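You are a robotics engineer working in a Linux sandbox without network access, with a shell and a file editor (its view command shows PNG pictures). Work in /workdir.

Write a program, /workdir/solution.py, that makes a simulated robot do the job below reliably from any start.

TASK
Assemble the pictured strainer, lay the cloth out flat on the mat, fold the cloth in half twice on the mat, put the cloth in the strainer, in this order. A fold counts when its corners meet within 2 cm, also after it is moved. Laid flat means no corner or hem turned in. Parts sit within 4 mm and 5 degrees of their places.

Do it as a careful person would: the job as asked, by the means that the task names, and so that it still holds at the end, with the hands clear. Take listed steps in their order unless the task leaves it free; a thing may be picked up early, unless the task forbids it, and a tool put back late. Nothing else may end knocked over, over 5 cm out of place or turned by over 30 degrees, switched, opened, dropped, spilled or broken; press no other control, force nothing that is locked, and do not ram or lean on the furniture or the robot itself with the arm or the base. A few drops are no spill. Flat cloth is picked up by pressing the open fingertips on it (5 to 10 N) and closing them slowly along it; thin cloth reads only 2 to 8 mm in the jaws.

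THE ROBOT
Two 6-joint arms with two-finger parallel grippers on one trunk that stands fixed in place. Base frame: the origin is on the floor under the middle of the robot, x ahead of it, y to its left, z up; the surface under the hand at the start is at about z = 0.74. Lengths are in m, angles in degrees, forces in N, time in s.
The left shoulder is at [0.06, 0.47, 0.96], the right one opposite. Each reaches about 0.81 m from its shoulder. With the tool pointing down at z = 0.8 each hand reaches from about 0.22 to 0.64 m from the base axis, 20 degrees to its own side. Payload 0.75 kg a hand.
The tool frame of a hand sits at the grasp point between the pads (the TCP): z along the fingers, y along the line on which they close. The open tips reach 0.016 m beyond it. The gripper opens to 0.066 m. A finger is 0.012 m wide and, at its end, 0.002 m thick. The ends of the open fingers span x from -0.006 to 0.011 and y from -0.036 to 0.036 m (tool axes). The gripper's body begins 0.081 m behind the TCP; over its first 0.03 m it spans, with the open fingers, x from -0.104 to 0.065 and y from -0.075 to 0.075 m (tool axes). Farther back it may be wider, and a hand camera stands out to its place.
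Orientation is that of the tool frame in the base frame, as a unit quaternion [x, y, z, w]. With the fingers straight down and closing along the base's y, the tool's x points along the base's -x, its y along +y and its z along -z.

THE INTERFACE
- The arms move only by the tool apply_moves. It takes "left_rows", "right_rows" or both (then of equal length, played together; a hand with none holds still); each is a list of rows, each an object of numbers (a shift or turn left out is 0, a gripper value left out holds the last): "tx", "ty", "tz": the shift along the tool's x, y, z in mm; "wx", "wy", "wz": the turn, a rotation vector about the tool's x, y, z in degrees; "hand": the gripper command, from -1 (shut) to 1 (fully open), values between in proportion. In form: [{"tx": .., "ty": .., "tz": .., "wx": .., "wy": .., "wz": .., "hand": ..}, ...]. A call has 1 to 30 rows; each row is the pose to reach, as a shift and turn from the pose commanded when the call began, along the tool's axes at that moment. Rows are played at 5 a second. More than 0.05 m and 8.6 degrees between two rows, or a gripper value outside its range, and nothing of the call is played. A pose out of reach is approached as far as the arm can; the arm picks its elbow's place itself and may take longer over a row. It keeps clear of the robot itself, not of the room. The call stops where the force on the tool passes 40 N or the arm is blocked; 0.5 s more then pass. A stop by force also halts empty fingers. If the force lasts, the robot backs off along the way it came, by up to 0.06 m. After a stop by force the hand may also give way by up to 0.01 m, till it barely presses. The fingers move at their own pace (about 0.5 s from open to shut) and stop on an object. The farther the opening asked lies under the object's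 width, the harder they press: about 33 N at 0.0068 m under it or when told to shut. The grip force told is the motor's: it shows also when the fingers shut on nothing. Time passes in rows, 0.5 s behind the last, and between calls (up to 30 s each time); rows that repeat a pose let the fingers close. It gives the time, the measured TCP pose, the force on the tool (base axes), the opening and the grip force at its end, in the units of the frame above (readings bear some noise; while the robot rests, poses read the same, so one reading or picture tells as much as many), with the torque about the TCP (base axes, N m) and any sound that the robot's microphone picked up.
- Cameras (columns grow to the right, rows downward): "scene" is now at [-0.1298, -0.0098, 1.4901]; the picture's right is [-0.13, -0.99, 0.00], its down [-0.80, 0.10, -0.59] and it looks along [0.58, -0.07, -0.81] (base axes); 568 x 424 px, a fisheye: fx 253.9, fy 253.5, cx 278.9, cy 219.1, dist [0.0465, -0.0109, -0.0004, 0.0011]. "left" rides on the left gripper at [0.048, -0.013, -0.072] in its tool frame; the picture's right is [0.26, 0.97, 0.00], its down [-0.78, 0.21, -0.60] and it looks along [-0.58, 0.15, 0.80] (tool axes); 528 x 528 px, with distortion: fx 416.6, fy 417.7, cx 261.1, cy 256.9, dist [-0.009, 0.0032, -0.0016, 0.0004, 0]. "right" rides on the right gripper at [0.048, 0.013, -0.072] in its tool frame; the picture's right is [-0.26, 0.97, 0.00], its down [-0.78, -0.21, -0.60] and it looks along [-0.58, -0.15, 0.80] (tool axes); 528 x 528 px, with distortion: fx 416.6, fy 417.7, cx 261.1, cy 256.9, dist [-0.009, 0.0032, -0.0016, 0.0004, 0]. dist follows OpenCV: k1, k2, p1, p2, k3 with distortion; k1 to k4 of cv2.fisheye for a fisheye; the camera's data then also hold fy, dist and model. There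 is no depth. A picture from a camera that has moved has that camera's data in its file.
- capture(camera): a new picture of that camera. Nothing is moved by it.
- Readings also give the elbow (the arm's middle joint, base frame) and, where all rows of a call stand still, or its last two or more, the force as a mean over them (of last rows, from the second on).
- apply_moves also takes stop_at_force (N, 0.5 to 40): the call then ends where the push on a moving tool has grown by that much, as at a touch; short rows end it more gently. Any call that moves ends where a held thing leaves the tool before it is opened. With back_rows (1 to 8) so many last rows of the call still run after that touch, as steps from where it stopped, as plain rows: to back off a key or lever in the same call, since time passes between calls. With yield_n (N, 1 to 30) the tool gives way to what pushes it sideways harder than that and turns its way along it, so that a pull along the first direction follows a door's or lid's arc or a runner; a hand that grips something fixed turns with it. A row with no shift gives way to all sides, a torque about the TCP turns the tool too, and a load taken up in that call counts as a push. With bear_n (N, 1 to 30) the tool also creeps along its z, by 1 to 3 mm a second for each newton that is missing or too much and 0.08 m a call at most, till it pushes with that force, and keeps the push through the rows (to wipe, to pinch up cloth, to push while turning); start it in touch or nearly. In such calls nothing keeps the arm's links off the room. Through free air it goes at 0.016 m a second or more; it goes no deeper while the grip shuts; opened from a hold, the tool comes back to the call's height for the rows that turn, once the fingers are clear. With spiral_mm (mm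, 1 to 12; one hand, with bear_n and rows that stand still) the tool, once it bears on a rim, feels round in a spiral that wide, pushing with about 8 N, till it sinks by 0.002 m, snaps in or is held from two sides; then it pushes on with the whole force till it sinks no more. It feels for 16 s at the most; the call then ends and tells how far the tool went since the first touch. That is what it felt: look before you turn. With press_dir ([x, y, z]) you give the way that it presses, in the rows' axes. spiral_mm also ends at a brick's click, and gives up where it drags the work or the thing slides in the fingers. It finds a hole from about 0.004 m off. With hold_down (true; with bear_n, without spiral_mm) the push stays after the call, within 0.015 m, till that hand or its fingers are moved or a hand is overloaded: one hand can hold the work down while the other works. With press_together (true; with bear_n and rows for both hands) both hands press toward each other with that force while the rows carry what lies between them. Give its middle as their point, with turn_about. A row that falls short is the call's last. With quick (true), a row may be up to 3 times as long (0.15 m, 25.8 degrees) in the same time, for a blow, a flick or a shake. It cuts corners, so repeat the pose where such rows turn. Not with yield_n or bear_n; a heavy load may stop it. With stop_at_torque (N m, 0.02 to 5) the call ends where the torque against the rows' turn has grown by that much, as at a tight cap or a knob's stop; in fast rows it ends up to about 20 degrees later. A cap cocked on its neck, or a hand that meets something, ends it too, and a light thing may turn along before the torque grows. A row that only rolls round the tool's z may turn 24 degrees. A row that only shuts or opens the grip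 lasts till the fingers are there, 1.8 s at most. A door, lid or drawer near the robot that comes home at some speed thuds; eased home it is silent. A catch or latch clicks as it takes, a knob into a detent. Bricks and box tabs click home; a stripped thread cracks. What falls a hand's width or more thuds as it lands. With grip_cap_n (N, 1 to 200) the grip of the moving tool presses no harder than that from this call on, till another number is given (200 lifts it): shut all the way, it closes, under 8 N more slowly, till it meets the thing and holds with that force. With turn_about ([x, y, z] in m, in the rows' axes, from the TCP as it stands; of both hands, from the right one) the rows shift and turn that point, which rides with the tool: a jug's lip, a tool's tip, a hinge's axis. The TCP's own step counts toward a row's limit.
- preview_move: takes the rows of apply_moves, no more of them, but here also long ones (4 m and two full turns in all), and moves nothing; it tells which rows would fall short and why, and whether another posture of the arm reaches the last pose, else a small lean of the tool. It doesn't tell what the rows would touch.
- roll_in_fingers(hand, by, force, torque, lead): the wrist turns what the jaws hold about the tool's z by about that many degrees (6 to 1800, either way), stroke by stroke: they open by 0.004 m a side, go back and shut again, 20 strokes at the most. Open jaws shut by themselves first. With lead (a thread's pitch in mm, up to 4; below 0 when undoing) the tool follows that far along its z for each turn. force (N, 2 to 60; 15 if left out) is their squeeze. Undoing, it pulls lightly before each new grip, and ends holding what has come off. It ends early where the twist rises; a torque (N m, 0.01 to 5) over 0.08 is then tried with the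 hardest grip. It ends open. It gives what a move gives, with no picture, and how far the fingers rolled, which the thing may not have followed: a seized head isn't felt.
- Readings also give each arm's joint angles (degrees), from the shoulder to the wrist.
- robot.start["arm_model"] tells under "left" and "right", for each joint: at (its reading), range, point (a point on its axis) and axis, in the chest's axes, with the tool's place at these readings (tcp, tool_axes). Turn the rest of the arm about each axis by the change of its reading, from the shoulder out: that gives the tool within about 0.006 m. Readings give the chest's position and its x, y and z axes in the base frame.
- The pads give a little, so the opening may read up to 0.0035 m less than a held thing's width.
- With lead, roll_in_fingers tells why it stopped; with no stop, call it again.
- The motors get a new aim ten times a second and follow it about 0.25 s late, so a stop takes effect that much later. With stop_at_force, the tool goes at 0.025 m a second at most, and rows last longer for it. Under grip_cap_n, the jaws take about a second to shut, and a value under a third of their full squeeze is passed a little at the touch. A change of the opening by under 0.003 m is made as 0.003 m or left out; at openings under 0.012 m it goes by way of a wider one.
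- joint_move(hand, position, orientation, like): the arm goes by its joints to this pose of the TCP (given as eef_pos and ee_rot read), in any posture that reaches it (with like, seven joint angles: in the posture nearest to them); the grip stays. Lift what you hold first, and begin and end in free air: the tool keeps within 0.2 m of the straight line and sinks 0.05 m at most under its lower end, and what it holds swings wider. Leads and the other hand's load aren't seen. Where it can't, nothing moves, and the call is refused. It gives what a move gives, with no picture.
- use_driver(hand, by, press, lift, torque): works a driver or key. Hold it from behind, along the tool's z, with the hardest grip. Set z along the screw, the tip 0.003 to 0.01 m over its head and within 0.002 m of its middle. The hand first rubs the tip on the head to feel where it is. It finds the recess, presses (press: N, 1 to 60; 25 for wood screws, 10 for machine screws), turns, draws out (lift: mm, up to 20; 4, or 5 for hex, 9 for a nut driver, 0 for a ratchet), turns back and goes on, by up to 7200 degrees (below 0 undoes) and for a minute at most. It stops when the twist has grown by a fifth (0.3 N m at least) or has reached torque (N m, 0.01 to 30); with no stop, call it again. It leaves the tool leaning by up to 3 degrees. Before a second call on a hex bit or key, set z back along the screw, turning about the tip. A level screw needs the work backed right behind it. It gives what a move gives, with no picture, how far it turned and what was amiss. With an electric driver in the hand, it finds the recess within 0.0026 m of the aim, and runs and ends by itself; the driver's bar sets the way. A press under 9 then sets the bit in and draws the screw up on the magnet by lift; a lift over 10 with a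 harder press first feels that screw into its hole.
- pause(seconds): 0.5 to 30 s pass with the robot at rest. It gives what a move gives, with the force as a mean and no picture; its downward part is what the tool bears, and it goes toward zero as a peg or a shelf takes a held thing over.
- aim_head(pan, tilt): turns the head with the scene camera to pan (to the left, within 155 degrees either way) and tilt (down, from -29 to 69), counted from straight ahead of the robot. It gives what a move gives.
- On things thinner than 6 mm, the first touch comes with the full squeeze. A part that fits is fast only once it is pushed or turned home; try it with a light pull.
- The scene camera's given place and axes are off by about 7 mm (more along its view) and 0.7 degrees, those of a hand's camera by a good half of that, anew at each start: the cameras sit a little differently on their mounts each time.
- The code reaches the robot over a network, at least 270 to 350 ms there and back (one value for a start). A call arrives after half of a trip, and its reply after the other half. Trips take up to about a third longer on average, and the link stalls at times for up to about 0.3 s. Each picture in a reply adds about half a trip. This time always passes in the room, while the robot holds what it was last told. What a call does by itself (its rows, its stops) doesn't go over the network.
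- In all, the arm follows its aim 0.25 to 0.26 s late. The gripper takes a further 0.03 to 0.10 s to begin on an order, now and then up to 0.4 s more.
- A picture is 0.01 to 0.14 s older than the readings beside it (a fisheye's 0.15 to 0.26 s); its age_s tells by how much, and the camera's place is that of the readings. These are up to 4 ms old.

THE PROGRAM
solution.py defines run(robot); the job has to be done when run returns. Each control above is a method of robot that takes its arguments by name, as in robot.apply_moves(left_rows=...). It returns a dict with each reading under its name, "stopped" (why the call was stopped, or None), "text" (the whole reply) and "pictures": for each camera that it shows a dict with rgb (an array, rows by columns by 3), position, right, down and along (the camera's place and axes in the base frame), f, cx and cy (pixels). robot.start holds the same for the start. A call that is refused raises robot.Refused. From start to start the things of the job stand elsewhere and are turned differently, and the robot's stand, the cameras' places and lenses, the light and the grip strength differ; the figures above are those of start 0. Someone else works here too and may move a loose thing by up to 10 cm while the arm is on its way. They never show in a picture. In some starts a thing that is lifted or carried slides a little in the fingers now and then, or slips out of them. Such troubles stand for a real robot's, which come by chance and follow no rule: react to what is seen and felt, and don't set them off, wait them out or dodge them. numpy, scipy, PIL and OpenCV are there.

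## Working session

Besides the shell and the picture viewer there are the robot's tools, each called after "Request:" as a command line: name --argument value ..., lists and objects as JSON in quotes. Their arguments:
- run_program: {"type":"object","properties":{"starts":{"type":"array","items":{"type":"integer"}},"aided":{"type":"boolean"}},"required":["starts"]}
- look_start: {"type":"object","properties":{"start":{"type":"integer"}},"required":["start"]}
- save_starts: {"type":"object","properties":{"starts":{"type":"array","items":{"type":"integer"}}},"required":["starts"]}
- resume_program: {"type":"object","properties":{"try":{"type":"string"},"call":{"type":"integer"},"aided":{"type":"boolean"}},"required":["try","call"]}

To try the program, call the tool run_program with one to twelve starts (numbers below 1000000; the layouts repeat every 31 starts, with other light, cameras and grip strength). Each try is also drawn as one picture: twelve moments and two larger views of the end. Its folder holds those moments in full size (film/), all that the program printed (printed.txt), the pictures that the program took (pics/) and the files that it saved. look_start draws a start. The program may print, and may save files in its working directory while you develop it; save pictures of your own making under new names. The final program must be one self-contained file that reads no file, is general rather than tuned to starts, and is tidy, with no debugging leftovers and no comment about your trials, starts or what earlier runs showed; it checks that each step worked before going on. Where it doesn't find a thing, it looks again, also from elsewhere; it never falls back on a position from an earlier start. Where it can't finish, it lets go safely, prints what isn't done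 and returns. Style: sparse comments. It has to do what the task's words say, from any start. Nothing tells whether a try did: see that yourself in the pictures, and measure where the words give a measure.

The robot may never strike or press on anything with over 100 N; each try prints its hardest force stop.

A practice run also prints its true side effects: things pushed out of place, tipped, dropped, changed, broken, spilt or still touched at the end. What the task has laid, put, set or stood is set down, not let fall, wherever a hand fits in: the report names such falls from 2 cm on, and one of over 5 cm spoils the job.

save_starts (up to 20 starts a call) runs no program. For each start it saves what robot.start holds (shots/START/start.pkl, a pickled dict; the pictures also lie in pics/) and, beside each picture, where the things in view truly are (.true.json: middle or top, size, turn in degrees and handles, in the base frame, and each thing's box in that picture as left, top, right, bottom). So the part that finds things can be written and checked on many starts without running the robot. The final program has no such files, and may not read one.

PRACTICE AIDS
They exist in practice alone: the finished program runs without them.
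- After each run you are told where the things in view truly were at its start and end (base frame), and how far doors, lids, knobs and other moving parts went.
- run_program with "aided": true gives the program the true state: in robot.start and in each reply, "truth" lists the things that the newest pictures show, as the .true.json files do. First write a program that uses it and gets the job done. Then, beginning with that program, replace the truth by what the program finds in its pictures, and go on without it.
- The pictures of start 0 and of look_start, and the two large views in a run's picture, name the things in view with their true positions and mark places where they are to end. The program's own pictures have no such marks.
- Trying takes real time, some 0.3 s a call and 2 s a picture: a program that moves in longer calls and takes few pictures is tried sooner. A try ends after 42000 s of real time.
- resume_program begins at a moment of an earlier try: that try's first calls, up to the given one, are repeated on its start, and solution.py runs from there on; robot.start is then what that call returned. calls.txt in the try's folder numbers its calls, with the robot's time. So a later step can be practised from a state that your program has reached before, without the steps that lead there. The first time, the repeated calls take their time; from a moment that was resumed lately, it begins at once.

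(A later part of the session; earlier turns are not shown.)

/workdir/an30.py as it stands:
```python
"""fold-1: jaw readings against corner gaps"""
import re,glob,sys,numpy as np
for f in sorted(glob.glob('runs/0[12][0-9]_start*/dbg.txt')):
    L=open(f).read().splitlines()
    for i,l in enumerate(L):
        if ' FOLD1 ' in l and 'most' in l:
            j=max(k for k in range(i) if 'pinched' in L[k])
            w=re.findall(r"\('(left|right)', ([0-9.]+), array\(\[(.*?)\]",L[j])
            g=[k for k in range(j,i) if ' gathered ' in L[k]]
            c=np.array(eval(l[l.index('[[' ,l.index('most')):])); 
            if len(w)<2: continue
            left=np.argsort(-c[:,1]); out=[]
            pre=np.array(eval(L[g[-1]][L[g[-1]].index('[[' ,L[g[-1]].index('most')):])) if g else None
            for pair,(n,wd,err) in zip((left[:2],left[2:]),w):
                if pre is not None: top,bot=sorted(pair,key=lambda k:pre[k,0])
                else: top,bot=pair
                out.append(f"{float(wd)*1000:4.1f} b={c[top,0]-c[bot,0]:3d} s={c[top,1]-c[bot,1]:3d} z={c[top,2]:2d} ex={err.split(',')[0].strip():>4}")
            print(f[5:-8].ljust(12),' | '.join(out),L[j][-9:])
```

```bash
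cd /workdir; python3 an30.py | grep 025; for s in 0 1 2 3 4 5 6 7 10 11; do echo "== $s $(grep -m1 VARIANT runs/025_start$s/dbg.txt | grep -oE "'margin': [0-9.]+|'two_release': '[a-z]+'" | tr '\n' ' ')"; grep -E "pinched|FOLD|gathered|lifted|laid|MOVED|STOW|TROUBLE" runs/025_start$s/dbg.txt | awk '/FOLD1/{f=1} f{print} /FOLD2/{if(f) exit}' | sed -E 's/array//g; s/gaps.*most/most/' | cut -c1-150; done
```

```text
025_start0    1.8 b=  6 s= -4 z=17 ex= 1.5 |  6.5 b=  4 s=  0 z= 5 ex= 0.6  [40, 40]
025_start10   2.4 b=  1 s= -5 z= 3 ex= 0.8 |  2.1 b=  3 s= -3 z= 6 ex= 0.6  [40, 40]
025_start2    2.2 b= 27 s=  4 z= 4 ex=  1. |  1.8 b= 38 s= 14 z=13 ex=-0.6  [40, 40]
025_start3    2.3 b= 19 s= 22 z= 5 ex= 0.2 |  2.2 b=  1 s= 14 z= 3 ex=-1.7  [40, 40]
025_start4    2.1 b=  3 s=-11 z=14 ex= -1. |  2.2 b=  1 s= -4 z= 2 ex=-0.2  [40, 40]
025_start6    2.4 b=  2 s=  2 z= 8 ex= 1.2 |  2.1 b=  3 s=  5 z=15 ex=-1.3  [40, 40]
025_start7    2.1 b= -3 s= -9 z= 5 ex=-1.1 |  2.1 b=  3 s= -5 z= 8 ex=-0.1  [40, 40]
== 0 'margin': 0.008 'two_release': 'sweep' 
[200 454s p27] FOLD1 open 0.5 most 273 [[320, -132, 5], [316, -132, 1], [318, 141, 1], [324, 137, 17]]
[207 469s p27] pinched [('left', 0.0018, ([-0.5, -1.2,  2.4])), ('right', 0.0036, ([ 0. , -2.1,  1.3]))] [40, 44]
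[207 469s p27] gathered open 0.46 most 246 [[320, -121, 3], [319, -123, 1], [315, 123, 1], [320, 117, 16]]
[210 478s p27] lifted open 0.11 most 83 [[297, 112, 31], [302, 55, 1], [318, 46, 1], [339, 116, 41]]
[212 485s p28] laid open 0.28 most 73 [[313, 114, 4], [282, 55, 2], [282, 59, 1], [319, 119, 1]]
[219 496s p30] FOLD2 open 0.29 most 73 [[314, 114, 5], [283, 55, 2], [283, 59, 1], [319, 119, 1]]
== 1 'margin': 0.006 'two_release': 'sweep' 
== 2 'margin': 0.01 'two_release': 'sweep' 
[148 306s p20] FOLD1 open 0.58 most 280 [[327, 126, 4], [300, 122, 5], [300, -153, 1], [338, -139, 13]]
[156 326s p20] pinched [('left', 0.0036, ([-1.2,  2.8,  1.7])), ('right', 0.0018, ([-1. ,  1.4,  2. ]))] [44, 40]
[156 326s p20] gathered open 0.5 most 254 [[332, 119, 4], [300, 111, 5], [298, -133, 1], [338, -123, 13]]
[159 335s p20] lifted open 0.07 most 50 [[300, -85, 32], [298, -116, 31], [302, -114, 28], [323, -74, 39]]
[161 341s p21] laid open 0.27 most 36 [[314, -85, 7], [315, -113, 7], [310, -109, 1], [311, -77, 1]]
[168 354s p23] FOLD2 open 0.29 most 36 [[316, -85, 8], [316, -113, 7], [311, -109, 1], [312, -77, 1]]
== 3 'margin': 0.008 'two_release': 'ahead' 
[188 446s p27] FOLD1 open 0.52 most 290 [[317, -126, 1], [318, -112, 3], [342, 162, 5], [323, 140, 9]]
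[196 468s p27] pinched [('left', 0.0, ([-0.1, -1. ,  2.3])), ('right', 0.0085, ([0.2, 0. , 2.4]))] [40, 44]
[203 484s p27] pinched [('left', 0.0027, ([-0.3, -1.5,  2.5]))] [52]
[203 484s p27] gathered open 0.46 most 262 [[331, -122, 1], [331, -106, 3], [332, 140, 2], [315, 110, 9]]
[206 493s p27] lifted open 0.1 most 48 [[290, 97, 22], [294, 101, 58], [316, 114, 30], [306, 132, 51]]
[208 500s p28] laid open 0.25 most 41 [[312, 102, 7], [343, 111, 6], [322, 116, 3], [341, 131, 5]]
[215 513s p30] FOLD2 open 0.27 most 41 [[311, 104, 7], [342, 112, 6], [322, 116, 3], [341, 132, 5]]
== 4 'margin': 0.006 'two_release': 'ahead' 
[153 326s p20] FOLD1 open 0.53 most 281 [[308, 138, 1], [311, 127, 14], [309, -143, 2], [308, -139, 1]]
[161 347s p20] pinched [('left', 0.0038, ([-0. ,  0.1,  1.1])), ('right', 0.0015, ([-1.4,  2.1,  2. ]))] [44, 40]
[161 347s p20] gathered open 0.46 most 259 [[314, 135, 1], [313, 118, 13], [307, -124, 2], [307, -123, 1]]
[164 356s p20] lifted open 0.11 most 87 [[315, -21, 1], [280, -92, 38], [305, -90, 28], [317, -22, 1]]
[166 363s p21] laid open 0.28 most 86 [[265, -34, 0], [313, -94, 14], [305, -96, 6], [267, -22, 3]]
[173 376s p23] FOLD2 open 0.3 most 85 [[267, -38, 0], [315, -96, 14], [309, -98, 6], [268, -26, 3]]
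== 5 'margin': 0.01 'two_release': 'ahead' 
== 6 'margin': 0.008 'two_release': 'sweep' 
[141 322s p16] FOLD1 open 0.51 most 278 [[316, 137, 8], [319, -136, 15], [316, -141, 6], [314, 135, 1]]
[150 341s p16] pinched [('left', 0.0027, ([-0.9, -0. ,  2. ])), ('right', 0.0037, ([ 1.2, -0.1,  0.7]))] [40, 44]
[150 341s p16] gathered open 0.46 most 251 [[315, 119, 8], [324, -124, 14], [323, -132, 5], [315, 117, 1]]
[153 350s p16] lifted open 0.11 most 84 [[319, 115, 34], [275, 105, 37], [326, 48, 1], [315, 52, 1]]
[155 356s p17] laid open 0.27 most 73 [[318, 113, 2], [315, 108, 13], [279, 51, 8], [281, 52, 1]]
[162 368s p19] FOLD2 open 0.3 most 73 [[319, 113, 3], [316, 107, 14], [279, 52, 8], [281, 53, 1]]
== 7 'margin': 0.006 'two_release': 'sweep' 
[176 382s p23] FOLD1 open 0.5 most 280 [[309, 156, 1], [306, 147, 5], [305, -124, 8], [302, -119, 1]]
[185 400s p23] pinched [('left', 0.0024, ([-0.7, -1.2,  2.2])), ('right', 0.0039, ([ 0. , -2. ,  1.8]))] [40, 44]
[185 400s p23] gathered open 0.47 most 258 [[309, 139, 1], [306, 130, 5], [305, -111, 7], [312, -119, 1]]
[188 409s p23] lifted open 0.1 most 73 [[282, 83, 1], [299, 125, 36], [274, 127, 34], [285, 62, 1]]
[190 415s p24] laid open 0.29 most 71 [[276, 84, 1], [309, 124, 4], [308, 127, 10], [273, 66, -1]]
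[197 428s p26] FOLD2 open 0.3 most 71 [[277, 84, 1], [310, 124, 4], [308, 127, 10], [273, 66, -1]]
== 10 'margin': 0.006 'two_release': 'ahead' 
[158 346s p20] FOLD1 open 0.51 most 279 [[309, 150, 1], [306, -126, 1], [309, -129, 6], [310, 145, 3]]
[166 365s p20] pinched [('left', 0.0021, ([-1.6, -1.7,  2. ])), ('right', 0.0038, ([ 1.7, -2.7,  1.8]))] [40, 44]
[166 365s p20] gathered open 0.47 most 259 [[308, 131, 1], [317, -128, 1], [311, -118, 7], [310, 126, 3]]
[169 374s p20] lifted open 0.12 most 85 [[269, 62, -2], [265, 53, -3], [285, 120, 31], [311, 117, 31]]
[171 381s p21] laid open 0.29 most 77 [[276, 71, 12], [271, 56, 4], [308, 120, 5], [311, 122, 4]]
[177 392s p23] FOLD2 open 0.31 most 77 [[277, 71, 11], [271, 56, 4], [308, 120, 6], [311, 122, 5]]
== 11 'margin': 0.01 'two_release': 'ahead' 
```

```bash
cd /workdir && for s in 2 3; do echo "== $s"; grep -E "pinched|FOLD2|gathered|lifted|laid|MOVED|STOW|TROUBLE|opened" runs/025_start$s/dbg.txt | awk '/FOLD2/{f=1} f{print}' | sed -E 's/array//g; s/gaps.*most/most/' | cut -c1-150; done; for s in 1 2 10 11; do grep -A1 " lifted" runs/024_start$s/dbg.txt | sed -n 5p | cut -c1-50; done; python3 sumr.py 025 1 5 11 | cut -c1-170
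```

```text
== 2
[168 354s p23] FOLD2 open 0.29 most 36 [[316, -85, 8], [316, -113, 7], [311, -109, 1], [312, -77, 1]]
[168 354s p23] STOW tip 0.066 45
[175 369s p23] pinched [('left', 0.004, ([6. , 3.1, 2.7]))] [66]
[175 369s p23] gathered open 0.27 most 37 [[310, -85, 7], [309, -114, 7], [305, -110, 1], [307, -77, 1]]
[178 377s p23] lifted open 0.11 most 58 [[294, -72, 45], [300, -74, 19], [305, -55, 20], [333, -32, 42]]
[180 382s p24] laid open 0.24 most 83 [[332, -42, 13], [334, -67, 12], [336, -66, 4], [369, 8, 1]]
[181 384s p24] opened open 0.26 most 84 [[331, -43, 13], [333, -68, 12], [336, -66, 4], [369, 8, 1]]
[185 390s p26] MOVED open 0.26 most 84 [[331, -43, 13], [333, -68, 12], [336, -66, 4], [369, 8, 1]]
== 3
[215 513s p30] FOLD2 open 0.27 most 41 [[311, 104, 7], [342, 112, 6], [322, 116, 3], [341, 132, 5]]
[215 513s p30] STOW tip 0.055 -45
[224 531s p30] pinched [('right', 0.0037, ([ 8.9, -4. ,  3.3]))] [55]
[224 531s p30] gathered open 0.25 most 41 [[316, 100, 7], [345, 108, 7], [326, 112, 3], [346, 128, 4]]
[227 539s p30] lifted open 0.12 most 42 [[274, 44, 62], [297, 66, 79], [292, 33, 53], [297, 47, 52]]
[229 545s p31] laid open 0.24 most 33 [[313, -4, 11], [341, 14, 7], [319, 10, 3], [322, 18, 10]]
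[230 546s p31] opened open 0.26 most 32 [[313, -2, 11], [341, 13, 7], [319, 10, 3], [322, 18, 10]]
[234 553s p33] MOVED open 0.26 most 32 [[313, -2, 10], [341, 13, 7], [319, 10, 3], [322, 18, 10]]
[234 553s p33] STOW tip 0.042 -45
[241 569s p33] pinched [('right', 0.0073, ([ 6.8, -3.5,  2.7]))] [42]
[241 569s p33] gathered open 0.25 most 33 [[317, -4, 11], [346, 13, 7], [324, 10, 3], [327, 18, 10]]
[244 577s p33] lifted open 0.09 most 34 [[295, 41, 61], [313, 54, 74], [323, 44, 42], [316, 56, 47]]
[246 583s p34] laid open 0.27 most 34 [[323, 2, 13], [344, 13, 10], [336, 31, 2], [333, 30, 6]]
[247 584s p34] opened open 0.28 most 35 [[322, 2, 12], [344, 13, 9], [336, 32, 2], [333, 30, 6]]
[251 591s p36] MOVED open 0.28 most 35 [[322, 2, 12], [344, 13, 9], [336, 32, 2], [333, 30, 6]]
[251 591s p36] STOW tip 0.066 -45
[257 605s p36] pinched [('right', 0.0031, ([ 5.4, -3.8,  2.9]))] [66]
[257 605s p36] gathered open 0.26 most 36 [[315, 0, 10], [337, 11, 7], [329, 32, 4], [325, 26, 8]]
[260 614s p36] lifted open 0.1 most 48 [[270, 44, 56], [293, 59, 68], [310, 42, 29], [299, 49, 35]]
[262 619s p37] laid open 0.26 most 35 [[302, -7, 15], [324, 12, 14], [316, 14, 1], [313, 24, 3]]
[263 621s p37] opened open 0.28 most 35 [[300, -7, 15], [323, 12, 14], [315, 14, 1], [312, 24, 3]]
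[267 627s p39] MOVED open 0.28 most 35 [[300, -7, 15], [323, 12, 14], [315, 14, 1], [312, 24, 3]]
[163 344s p24] [7.0, 2.6] [array([0.3019, 0.1109, 
[155 342s p17] [3.2, 3.6] [array([0.3022, 0.0671, 
[137 289s p18] [2.8, 3.2] [array([0.2977, 0.0666, 
[111 234s p12] [7.8, 8.9] [array([0.2945, 0.0672, 
== runs/025_start1
20/p4 open 0.31 Cl off3 P2.6 kite0.33 tip 74 0.22 P2.2 str0.0>0.261 T
57/p9 open 0.53 Cl off0 P1.9 kite0.41 tip 23 0.34 kite0.43 tip 18 0.32 kite0.47 tip 45 0.31 P0.0 P2.2 str0.0>0.314 T
107/p16 open 0.41 Cl off2 P7.4 kite0.34 tip 22 0.23 kite0.44 tip 86 0.27 P1.9 str0.0>0.295 T
150/p22 open 0.54 Cl off4 P1.9 kite0.47 tip 60 0.31 kite0.45 tip 23 0.19 kite0.48 tip 64 0.30 P1.9 str0.0>0.337 T
195/p27 open 0.5
== runs/025_start5
24/p4 open 0.22 Cl off3 P2.6 kite0.29 tip 31 0.17 kite0.27 tip 29 0.18 kite0.29 tip 40 0.19 P2.9 str0.0>0.238 T
71/p9 open 0.45 H0Rlow (6.11 2.3 5, 0) far-away P7.0/2.2 str0.0>0.333 T
103/p11 open 0.49 H0Rlow (4.20 4.9 1, 7) near-away P2.2/2.6 T
122/p13 open 0.92 [z 7 16 4 17 sides 266 242 255 262 shear 3.0] H1Rlow (4.47 inf 0, 11) (4.47 7.2 11, 0) (5.46 4.5 0, 6) near-away P2.6/2.2 T
142/p15 open 0.85 [z 19 1 3 12 sides 257 199 264 235 shear -4.5] H1Rlow (4.29 4.8 96, 1) (4.43 5.1 96, 127) (4.50 inf 96, 19) (4.50 10. 19, 96) near-away P2.6/8.3 str0.0>
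165/p17 open 0.78 [z -3 1 18 14 sides 272 230 256 119 shear 16.9]
== runs/025_start11
22/p4 open 0.23 Cl off4 P1.9 kite0.35 tip 16 0.25 kite0.45 tip 23 0.33 kite0.4 tip 23 0.28 P3.6 str0.0>0.299 T
69/p11 open 0.43 Cl off1 P1.3 P1.5 kite0.39 tip 80 0.28 P2.5 str0.0>0.312 T
112/p16 open 0.37 Cl off16 P2.9 kite0.3 tip 9 0.20 kite0.33 tip 28 0.24 kite0.51 tip 29 0.23 P2.3 str0.0>0.263 T
161/p23 open 0.49 H0Rlow (6.74 2.4 15, 5) far-away P6.5/1.5 T
184/p27 open 0.97 [z 1 0 3 12 sides 270 272 259 259 shear 2.6]
```

```bash
cd /workdir && wc -l src/*.py exp/e8.py && cat src/70_cloth.py
```

```text
   219 src/10_core.py
   143 src/15_shapes.py
   369 src/20_arm.py
   135 src/30_calibration.py
   132 src/40_parts.py
   345 src/50_assembly.py
   164 src/60_cloth_vision.py
   289 src/70_cloth.py
   329 src/75_steps.py
   208 src/85_dbg.py
    89 exp/e8.py
  2422 total


# ---------------------------------------------------------------- handling the cloth

PRESS = 6.0
EMPTY = 0.0007
FIRM = 0.0014
LEANS = np.array([np.zeros(3)] + [toward(way) * size for size in range(4, 62, 4) for way in range(0, 360, 30)])
# The open fingertips close along a heading and meet at the spot, while the hand slides that way by so much.
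# Slack is how far the heading may be changed; another try is made so much farther along it.
# With edge, it is the lower corner of a leaning fingertip that comes to the spot.
Pinch = collections.namedtuple('Pinch', 'spot closing opening slide scoop slack creep press edge', defaults=(0, 0, 0, 0, PRESS, 0))


def upright(T):
    """A tool's lean, as a rotation vector in degrees, and its orientation without it."""
    lean = unit(np.cross(T[:3, 2], UP)) * np.degrees(np.arccos(min(1, -T[2, 2])))
    return lean, turn(-np.radians(lean)) @ T[:3, :3]


def pairings(options):
    """Choices of one (cost, poses...) for each arm in which the arms keep apart: their costs and first poses, cheapest first."""
    for choice in sorted(itertools.product(*options.values()), key=lambda c: sum(option[0] for option in c)):
        poses = {arm: option[1] for arm, option in zip(options, choice)}
        if len(choice) == 1 or (all(hand_gap(A, B) > 0.011 for A, B in zip(choice[0][1:], choice[1][1:]))
                                and arm_gap({arm: arm.reach(T, margin=-3) for arm, T in poses.items()}) > 0.008):
            yield sum(option[0] for option in choice), poses


def together(options):
    return next(pairings(options), (np.inf, None))


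class Handling:
    """Looking at, pinching, carrying and releasing cloth with one hand or both."""

    def __init__(self, rig, mat, sieve):
        self.rig, self.mat, self.sieve = rig, mat, sieve
        self.middle = mat[:3, 3]
        dish = sieve @ inverse(SIEVE_SEAT)
        self.obstacles = [(DISH, dish), (SIEVE, sieve)] + [(RAIL, dish @ seat) for seat in RAIL_SEATS]

    def ground(self, p):
        if square_distance(self.sieve, p) < 0.101:
            return self.sieve[2, 3] + MESH_HEIGHT
        return MAT_TOP if square_distance(self.mat, p) < MAT_HALF else TABLE

    def crowding(self, T):
        """A cost for a hand close to the strainer, the table or what stands behind the mat; infinite if too close."""
        body = apply(T, HAND.points)
        low = body[body[:, 2] < 0.85]
        room = body[body[:, 0] > 0.22, 2].min(initial=1) - MAT_TOP + 0.005
        if len(low):
            room = min([room] + [shape.distance(S, low) for shape, S in self.obstacles])
        behind = body[body[:, 1] < self.middle[1] + 0.3] - self.middle
        beyond = (behind[:, 0] - MAT_HALF - 0.15 * behind[:, 2]).max(initial=0)
        return np.inf if room < 0.003 else 100 * (max(0, 0.012 - room) + beyond)

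    # ------------------------------------------------------------ looking

    def viewpoints(self, arm, centre, radius, shares=(1, 0.6, 0.2)):
        """Costs and poses from which the hand camera sees a circle on the table, steeply and whole."""
        marks = centre + np.array([toward(way) * radius * size for way in range(0, 360, 30) for size in (0.6, 1)])
        found = []
        for share, lean, row in itertools.product(shares, range(-18, 31, 6), (-0.2, -0.1, 0)):
            T = arm.viewpoint(centre, tool_down(arm.bearing(centre) * share + 70 * min(share, 0), lean), 0.12 + 1.7 * radius, row)
            if T[2, 3] > SAFE_HEIGHT + 0.05 and arm.reach(T, margin=4) is not None:
                own = apply(inverse(T @ arm.mount), marks)
                seen = View.sample(~arm.fingers, own[:, :2] / own[:, 2:] * arm.lens[0] + arm.lens[1])
                found.append((lean / 20 + 10 * (1 - seen.mean()) + self.crowding(T), T))
        return sorted(found, key=lambda option: option[0])[:20]

    def look(self, centre, radius=0.19):
        """Two pictures of the cloth's place: one from each free hand, or both from the hand that gets there."""
        centre = at(centre, self.ground(centre))
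        options = {arm: self.viewpoints(arm, centre, radius) for arm in self.rig.arms if arm not in self.rig.holding}
        options = {arm: found for arm, found in options.items() if found}
        if len(options) == 2 and abs(centre[1]) < 0.2 and together(options)[1]:
            self.rig.go(together(options)[1])
            return Sight([self.rig.look(arm) for arm in options], centre)
        views = []
        for arm in sorted(options, key=lambda arm: options[arm][0][0] - arm.side * centre[1] * 10)[:1]:
            for found in (options[arm], [] if self.rig.holding else self.viewpoints(arm, centre, radius, (-arm.side, arm.side * 0.01 - 0.8))):
                for _, T in found[:1]:
                    self.rig.go({arm: T})
                    views.append(self.rig.look(arm))
        if not views:
            raise Failed('no hand camera gets to see the cloth')
        return Sight(views, centre)

    def find(self, guess=None, radius=0.19):
        """A sight of the whole cloth."""
        def places():
            if guess is not None:
                yield guess
            self.rig.park()
            yield from cloth_places(self.rig.look())
            yield from (self.middle + [dx, dy, 0] for dx, dy in ((0.08, 0.33), (0, 0), (-0.05, -0.325), (0, 0.55)))

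        for place in places():
            with contextlib.suppress(Failed):
                sight = self.look(place, radius)
                if sight.found and not sight.whole:
                    sight = self.look(sight.middle, 0.22)
                if sight.found:
                    return sight
        raise Failed('the cloth was not found')

    # ------------------------------------------------------------ planning

    def grips(self, arm, pinch, flip):
        """Costs and tool poses for the pinch, with the hand camera on one side of the closing line."""
        found = []
        for swerve, lean in itertools.product(np.arange(-pinch.slack, pinch.slack + 1, 15), range(-44, 45, 4)):
            closing = pinch.closing + swerve
            R = turn(np.cross(toward(closing), UP) * np.radians(pinch.scoop)) @ tool_down(closing + flip, lean)
            height = self.ground(pinch.spot) + 0.006 * abs(R[2, 0]) + pinch.opening / 2 * abs(R[2, 1])
            aside = R[:, 0] * np.clip(R[2, 0] / 0.2, -1, 1) * 0.005 * pinch.edge
            end = pose(at(pinch.spot + aside, height) - R[:, 2] * TIP, R)
            T = shifted(end, -toward(pinch.closing) * pinch.slide)
            if all(arm.reach(S, margin=2) is not None for S in (T, backed(T, 0.05), end)):
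                cost = abs(swerve) / 15 + abs(lean) / 20 + abs(wrap(closing + flip - arm.bearing(pinch.spot))) / 120 + self.crowding(T)
                found += [(cost, T, end)] * bool(cost < np.inf and self.crowding(end) < np.inf)
        return found

    def holds(self, arm, point, before, swing, lean):
        """Costs and poses with the fingertips at point that follow the pose before, turned by swing and leaned as wanted."""
        leaned, R = upright(before)
        roll = arm.reach(before, margin=-3)[5]
        twists = (0, 9, -9) if abs(roll) > 2.6 else (0,)
        costs = norm(LEANS - lean) / 10 + (norm(LEANS - leaned) / 12) ** 2
        for i, twist in itertools.product(np.argsort(costs), twists):
            S = turn(np.radians(LEANS[i])) @ spin(swing + twist) @ R
            T = pose(point - S[:, 2] * TIP, S)
            joints = arm.reach(T, margin=2)
            if joints is not None and abs(joints[5] - roll) < 2.8 and self.crowding(T) < 2:
                yield costs[i] + abs(twist) / 10, T, nudged(before, difference(T, before) / 2)

    def plan(self, poses, routes, turns=None, lean=0):
        """Cost and poses that take the fingertips through the routes, turning them about the vertical by so many degrees."""
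        begin = {arm: arm.reach(T, margin=-3) for arm, T in poses.items()}
        if any(q is None for q in begin.values()):
            return np.inf, None
        total, legs = 0, []
        for i in range(len(next(iter(routes.values())))):
            for count in (1, 20, 90):
                cost, leg = together({arm: list(itertools.islice(self.holds(
                    arm, np.array(routes[arm][i], float), T, np.diff(turns[arm], prepend=0)[i] if turns else 0, lean), count))
                    for arm, T in poses.items()})
                if leg:
                    break
            else:
                dbg('no leg', i, [routes[arm][i] for arm in routes]) if os.environ.get('LEGS') else None  # DBG
                return np.inf, None
            total, poses, legs = total + cost, leg, legs + [leg]
        try:
            self.rig.lines({arm: [leg[arm] for leg in legs] for arm in poses}, 0.03, begin)
        except Failed:
            return np.inf, None
        return total / len(legs), legs

    def choose(self, pinches, routes=None, turns=None):
        """The cost and the poses of the best way to make the pinches and then follow the routes."""
        options = {(arm, flip): self.grips(arm, pinch, flip) for arm, pinch in pinches.items() for flip in (90, -90)}
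        best = np.inf, None
        for flips in itertools.product((90, -90), repeat=len(pinches)):
            for cost, poses in itertools.islice(pairings({arm: options[arm, flip] for arm, flip in zip(pinches, flips)}), 0, 12, 4):
                if cost < best[0] and self.way_up(poses):
                    cost += self.plan(poses, routes, turns)[0] if routes else 0
                    best = min(best, (cost, poses), key=lambda b: b[0])
                    if cost < np.inf:
                        break
        return best

    # ------------------------------------------------------------ touching

    def way_up(self, poses, sweep=np.zeros(3)):
        """Routes that take the hands from these poses, after a level sweep, up to a safe height."""
        routes = {}
        for arm, T in poses.items():
            p, back = tips(T) + sweep, at(-T[:3, 2], 0)
            routes[arm] = [p, p + back * 0.02 + UP * 0.035, at(p + back * 0.06, max(SAFE_HEIGHT, p[2] + 0.06))][0 if sweep.any() else 1:]
        legs = self.plan(poses, routes)[1]
        return legs and {arm: [leg[arm] for leg in legs] for arm in poses}

    def pinch(self, pinches, poses, least=FIRM, tries=3, most=FULL_OPEN):
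        """Come down on the cloth and pinch it; a hand that gets too little tries again, wider. True if every hand holds some.

        A pleat that reads thicker than most is low and blunt, and its inner layers would slip out: it is gathered once more.
        """
        rig, arms = self.rig, list(poses)
        if len(arms) + len(rig.holding) == 1:
            rig.park(rig.other(arms[0]))
        above = self.way_up(poses)
        rig.go({arm: above[arm][-1] for arm in arms}, {arm: pinches[arm].opening for arm in arms})
        rig.follow({arm: [above[arm][0], backed(T, 0.016)] for arm, T in poses.items()}, 0.025)
        rig.holding += arms
        for left in reversed(range(tries)):
            if rig.stopped or not self.gather(pinches, poses):
                return False
            if max(arm.width for arm in arms) > most:
                wider, most = -0.012, FULL_OPEN
            else:
                wider, arms = 0.012, [arm for arm in arms if arm.width < least]
            if not arms or not left:
                break
            pinches = {arm: pinches[arm]._replace(spot=pinches[arm].spot + toward(pinches[arm].closing) * pinches[arm].creep,
                                                  opening=min(pinches[arm].opening + wider, FULL_OPEN)) for arm in arms}
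            poses = {arm: shifted(poses[arm], toward(pinches[arm].closing) * pinches[arm].creep) for arm in arms}
            rig.follow({arm: [shifted(arm.tool(arm.goal), UP * 0.004)] for arm in arms}, widths=dict.fromkeys(arms, 0.02))
            rig.follow({arm: [backed(T, 0.016)] for arm, T in poses.items()}, 0.008, widths={arm: pinches[arm].opening for arm in arms})
        return self.has_cloth()

    def smooth(self, strokes, height):
        """Stroke outward over a corner with each shut hand, at that height, press it down and draw it on by the stroke's slide."""
        rig, poses = self.rig, self.choose(strokes)[1]
        begin = poses and {arm: shifted(T, UP * height - toward(strokes[arm].closing) * 0.03) for arm, T in poses.items()}
        above = begin and self.way_up(begin)
        dbg('smooth', bool(above), [(arm.name, s.slide) for arm, s in strokes.items()])  # DBG
        if not above:
            return False
        if len(poses) == 1:
            rig.park(rig.other(*poses))
        rig.go({arm: above[arm][-1] for arm in poses}, 0.0)
        rig.follow({arm: [above[arm][0], T] for arm, T in begin.items()}, 0.02)
        rig.follow({arm: [shifted(T, UP * height)] for arm, T in poses.items()}, 0.008)
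        dbg_cloth('skimmed', self); dbg([mm(tips(arm.tool()) - strokes[arm].spot) for arm in poses])  # DBG
        self.gather(strokes, poses)
        dbg_cloth('drawn', self)  # DBG
        self.withdraw(list(poses))
        dbg_cloth('smoothed', self)  # DBG
        return True

    def gather(self, pinches, poses):
        """Press the open fingertips down and close them slowly."""
        rig, arms = self.rig, list(poses)
        rig.settle(arms, 0.002, 1, 2)
        if not rig.follow({arm: [shifted(T, -UP * 0.001)] for arm, T in poses.items()}, 0.006):
            return False
        rig.play({arm: [arm.goal] * 2 for arm in arms}, None, {arm: np.outer([0.5, 1], -pinches[arm].press * UP) for arm in arms})
        dbg('pressed', [(arm.name, mm(difference(arm.tool(), T)), last_force(arm), np.round(T[:3, 0], 1), int(norm(upright(T)[0]))) for arm, T in poses.items()])  # DBG
        shares = np.linspace(0, 1, 6)[1:]
        slides = {arm: at(toward(pinches[arm].closing) * pinches[arm].slide, -pinches[arm].opening / 2 * abs(T[2, 1])) for arm, T in poses.items()}
        routes = {arm: [shifted(T, slides[arm] * s) for s in shares] for arm, T in poses.items()}
        done = rig.play(rig.lines(routes, 0.05), {arm: pinches[arm].opening * (1 - shares) for arm in arms},
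                        {arm: -pinches[arm].press * UP for arm in arms})
        dbg('pinched', [(arm.name, arm.width, mm(difference(arm.tool(), routes[arm][-1]))[:3]) for arm in arms], [round(pinches[arm].opening * 1000) for arm in arms])  # DBG
        return done

    def has_cloth(self):
        return not self.rig.stopped and all(arm.width > EMPTY for arm in self.rig.holding)

    def held_at(self):
        return {arm: tips(arm.tool(arm.goal)) for arm in self.rig.holding}

    def carry(self, routes, turns=None, step=0.025, lean=0):
        """Take the fingertips through the routes. True if the cloth is still held at the end."""
        legs = self.plan({arm: arm.tool(arm.goal) for arm in routes}, routes, turns, lean)[1]
        if legs is None:
            raise Failed('the hands do not reach the cloth\'s place')
        self.rig.follow({arm: [leg[arm] for leg in legs] for arm in routes}, step)
        return self.has_cloth()

    def release(self, way=np.zeros(3), opening=0.03, sweep=0.0, lift=0.0):
        """Open while the hands move along way, which unrolls the pinched hem, and rise."""
        rig = self.rig
        arms, rig.holding = rig.holding, []
        shares = np.linspace(0, 1, 4)[1:]
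        poses = {arm: arm.tool(arm.goal) for arm in arms}
        legs = self.plan(poses, {arm: [tips(T) + way * opening / 2 + UP * lift] for arm, T in poses.items()})[1] or [poses]
        routes = {arm: [nudged(T, difference(legs[0][arm], T) * s) for s in shares] for arm, T in poses.items()}
        paths = rig.lines(routes, 0.05)
        rig.play(paths, {arm: np.linspace(0, opening, len(path) + 1)[1:] for arm, path in paths.items()})
        dbg_cloth('opened', self, DBG.get('pairs'))  # DBG
        self.withdraw(arms, way * sweep)

    def withdraw(self, arms, sweep=np.zeros(3)):
        poses = {arm: arm.tool(arm.goal) for arm in arms}
        straight = {arm: [shifted(T, UP * 0.1)] for arm, T in poses.items()}
        self.rig.follow(self.way_up(poses, sweep) or self.way_up(poses) or straight, 0.018)

    def put_down(self):
        """Lower whatever the hands still hold, and let go."""
        points = self.held_at()
        with contextlib.suppress(Failed):
            if max(p[2] for p in points.values()) > MAT_TOP + 0.03:
                low = {arm: np.clip(at(p, 0), self.middle + [-0.12, -0.12, 0.02], self.middle + [0.1, 0.35, 0.02]) for arm, p in points.items()}
                self.carry({arm: [at(low[arm], p[2]), low[arm]] for arm, p in points.items()})
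        self.release()
```

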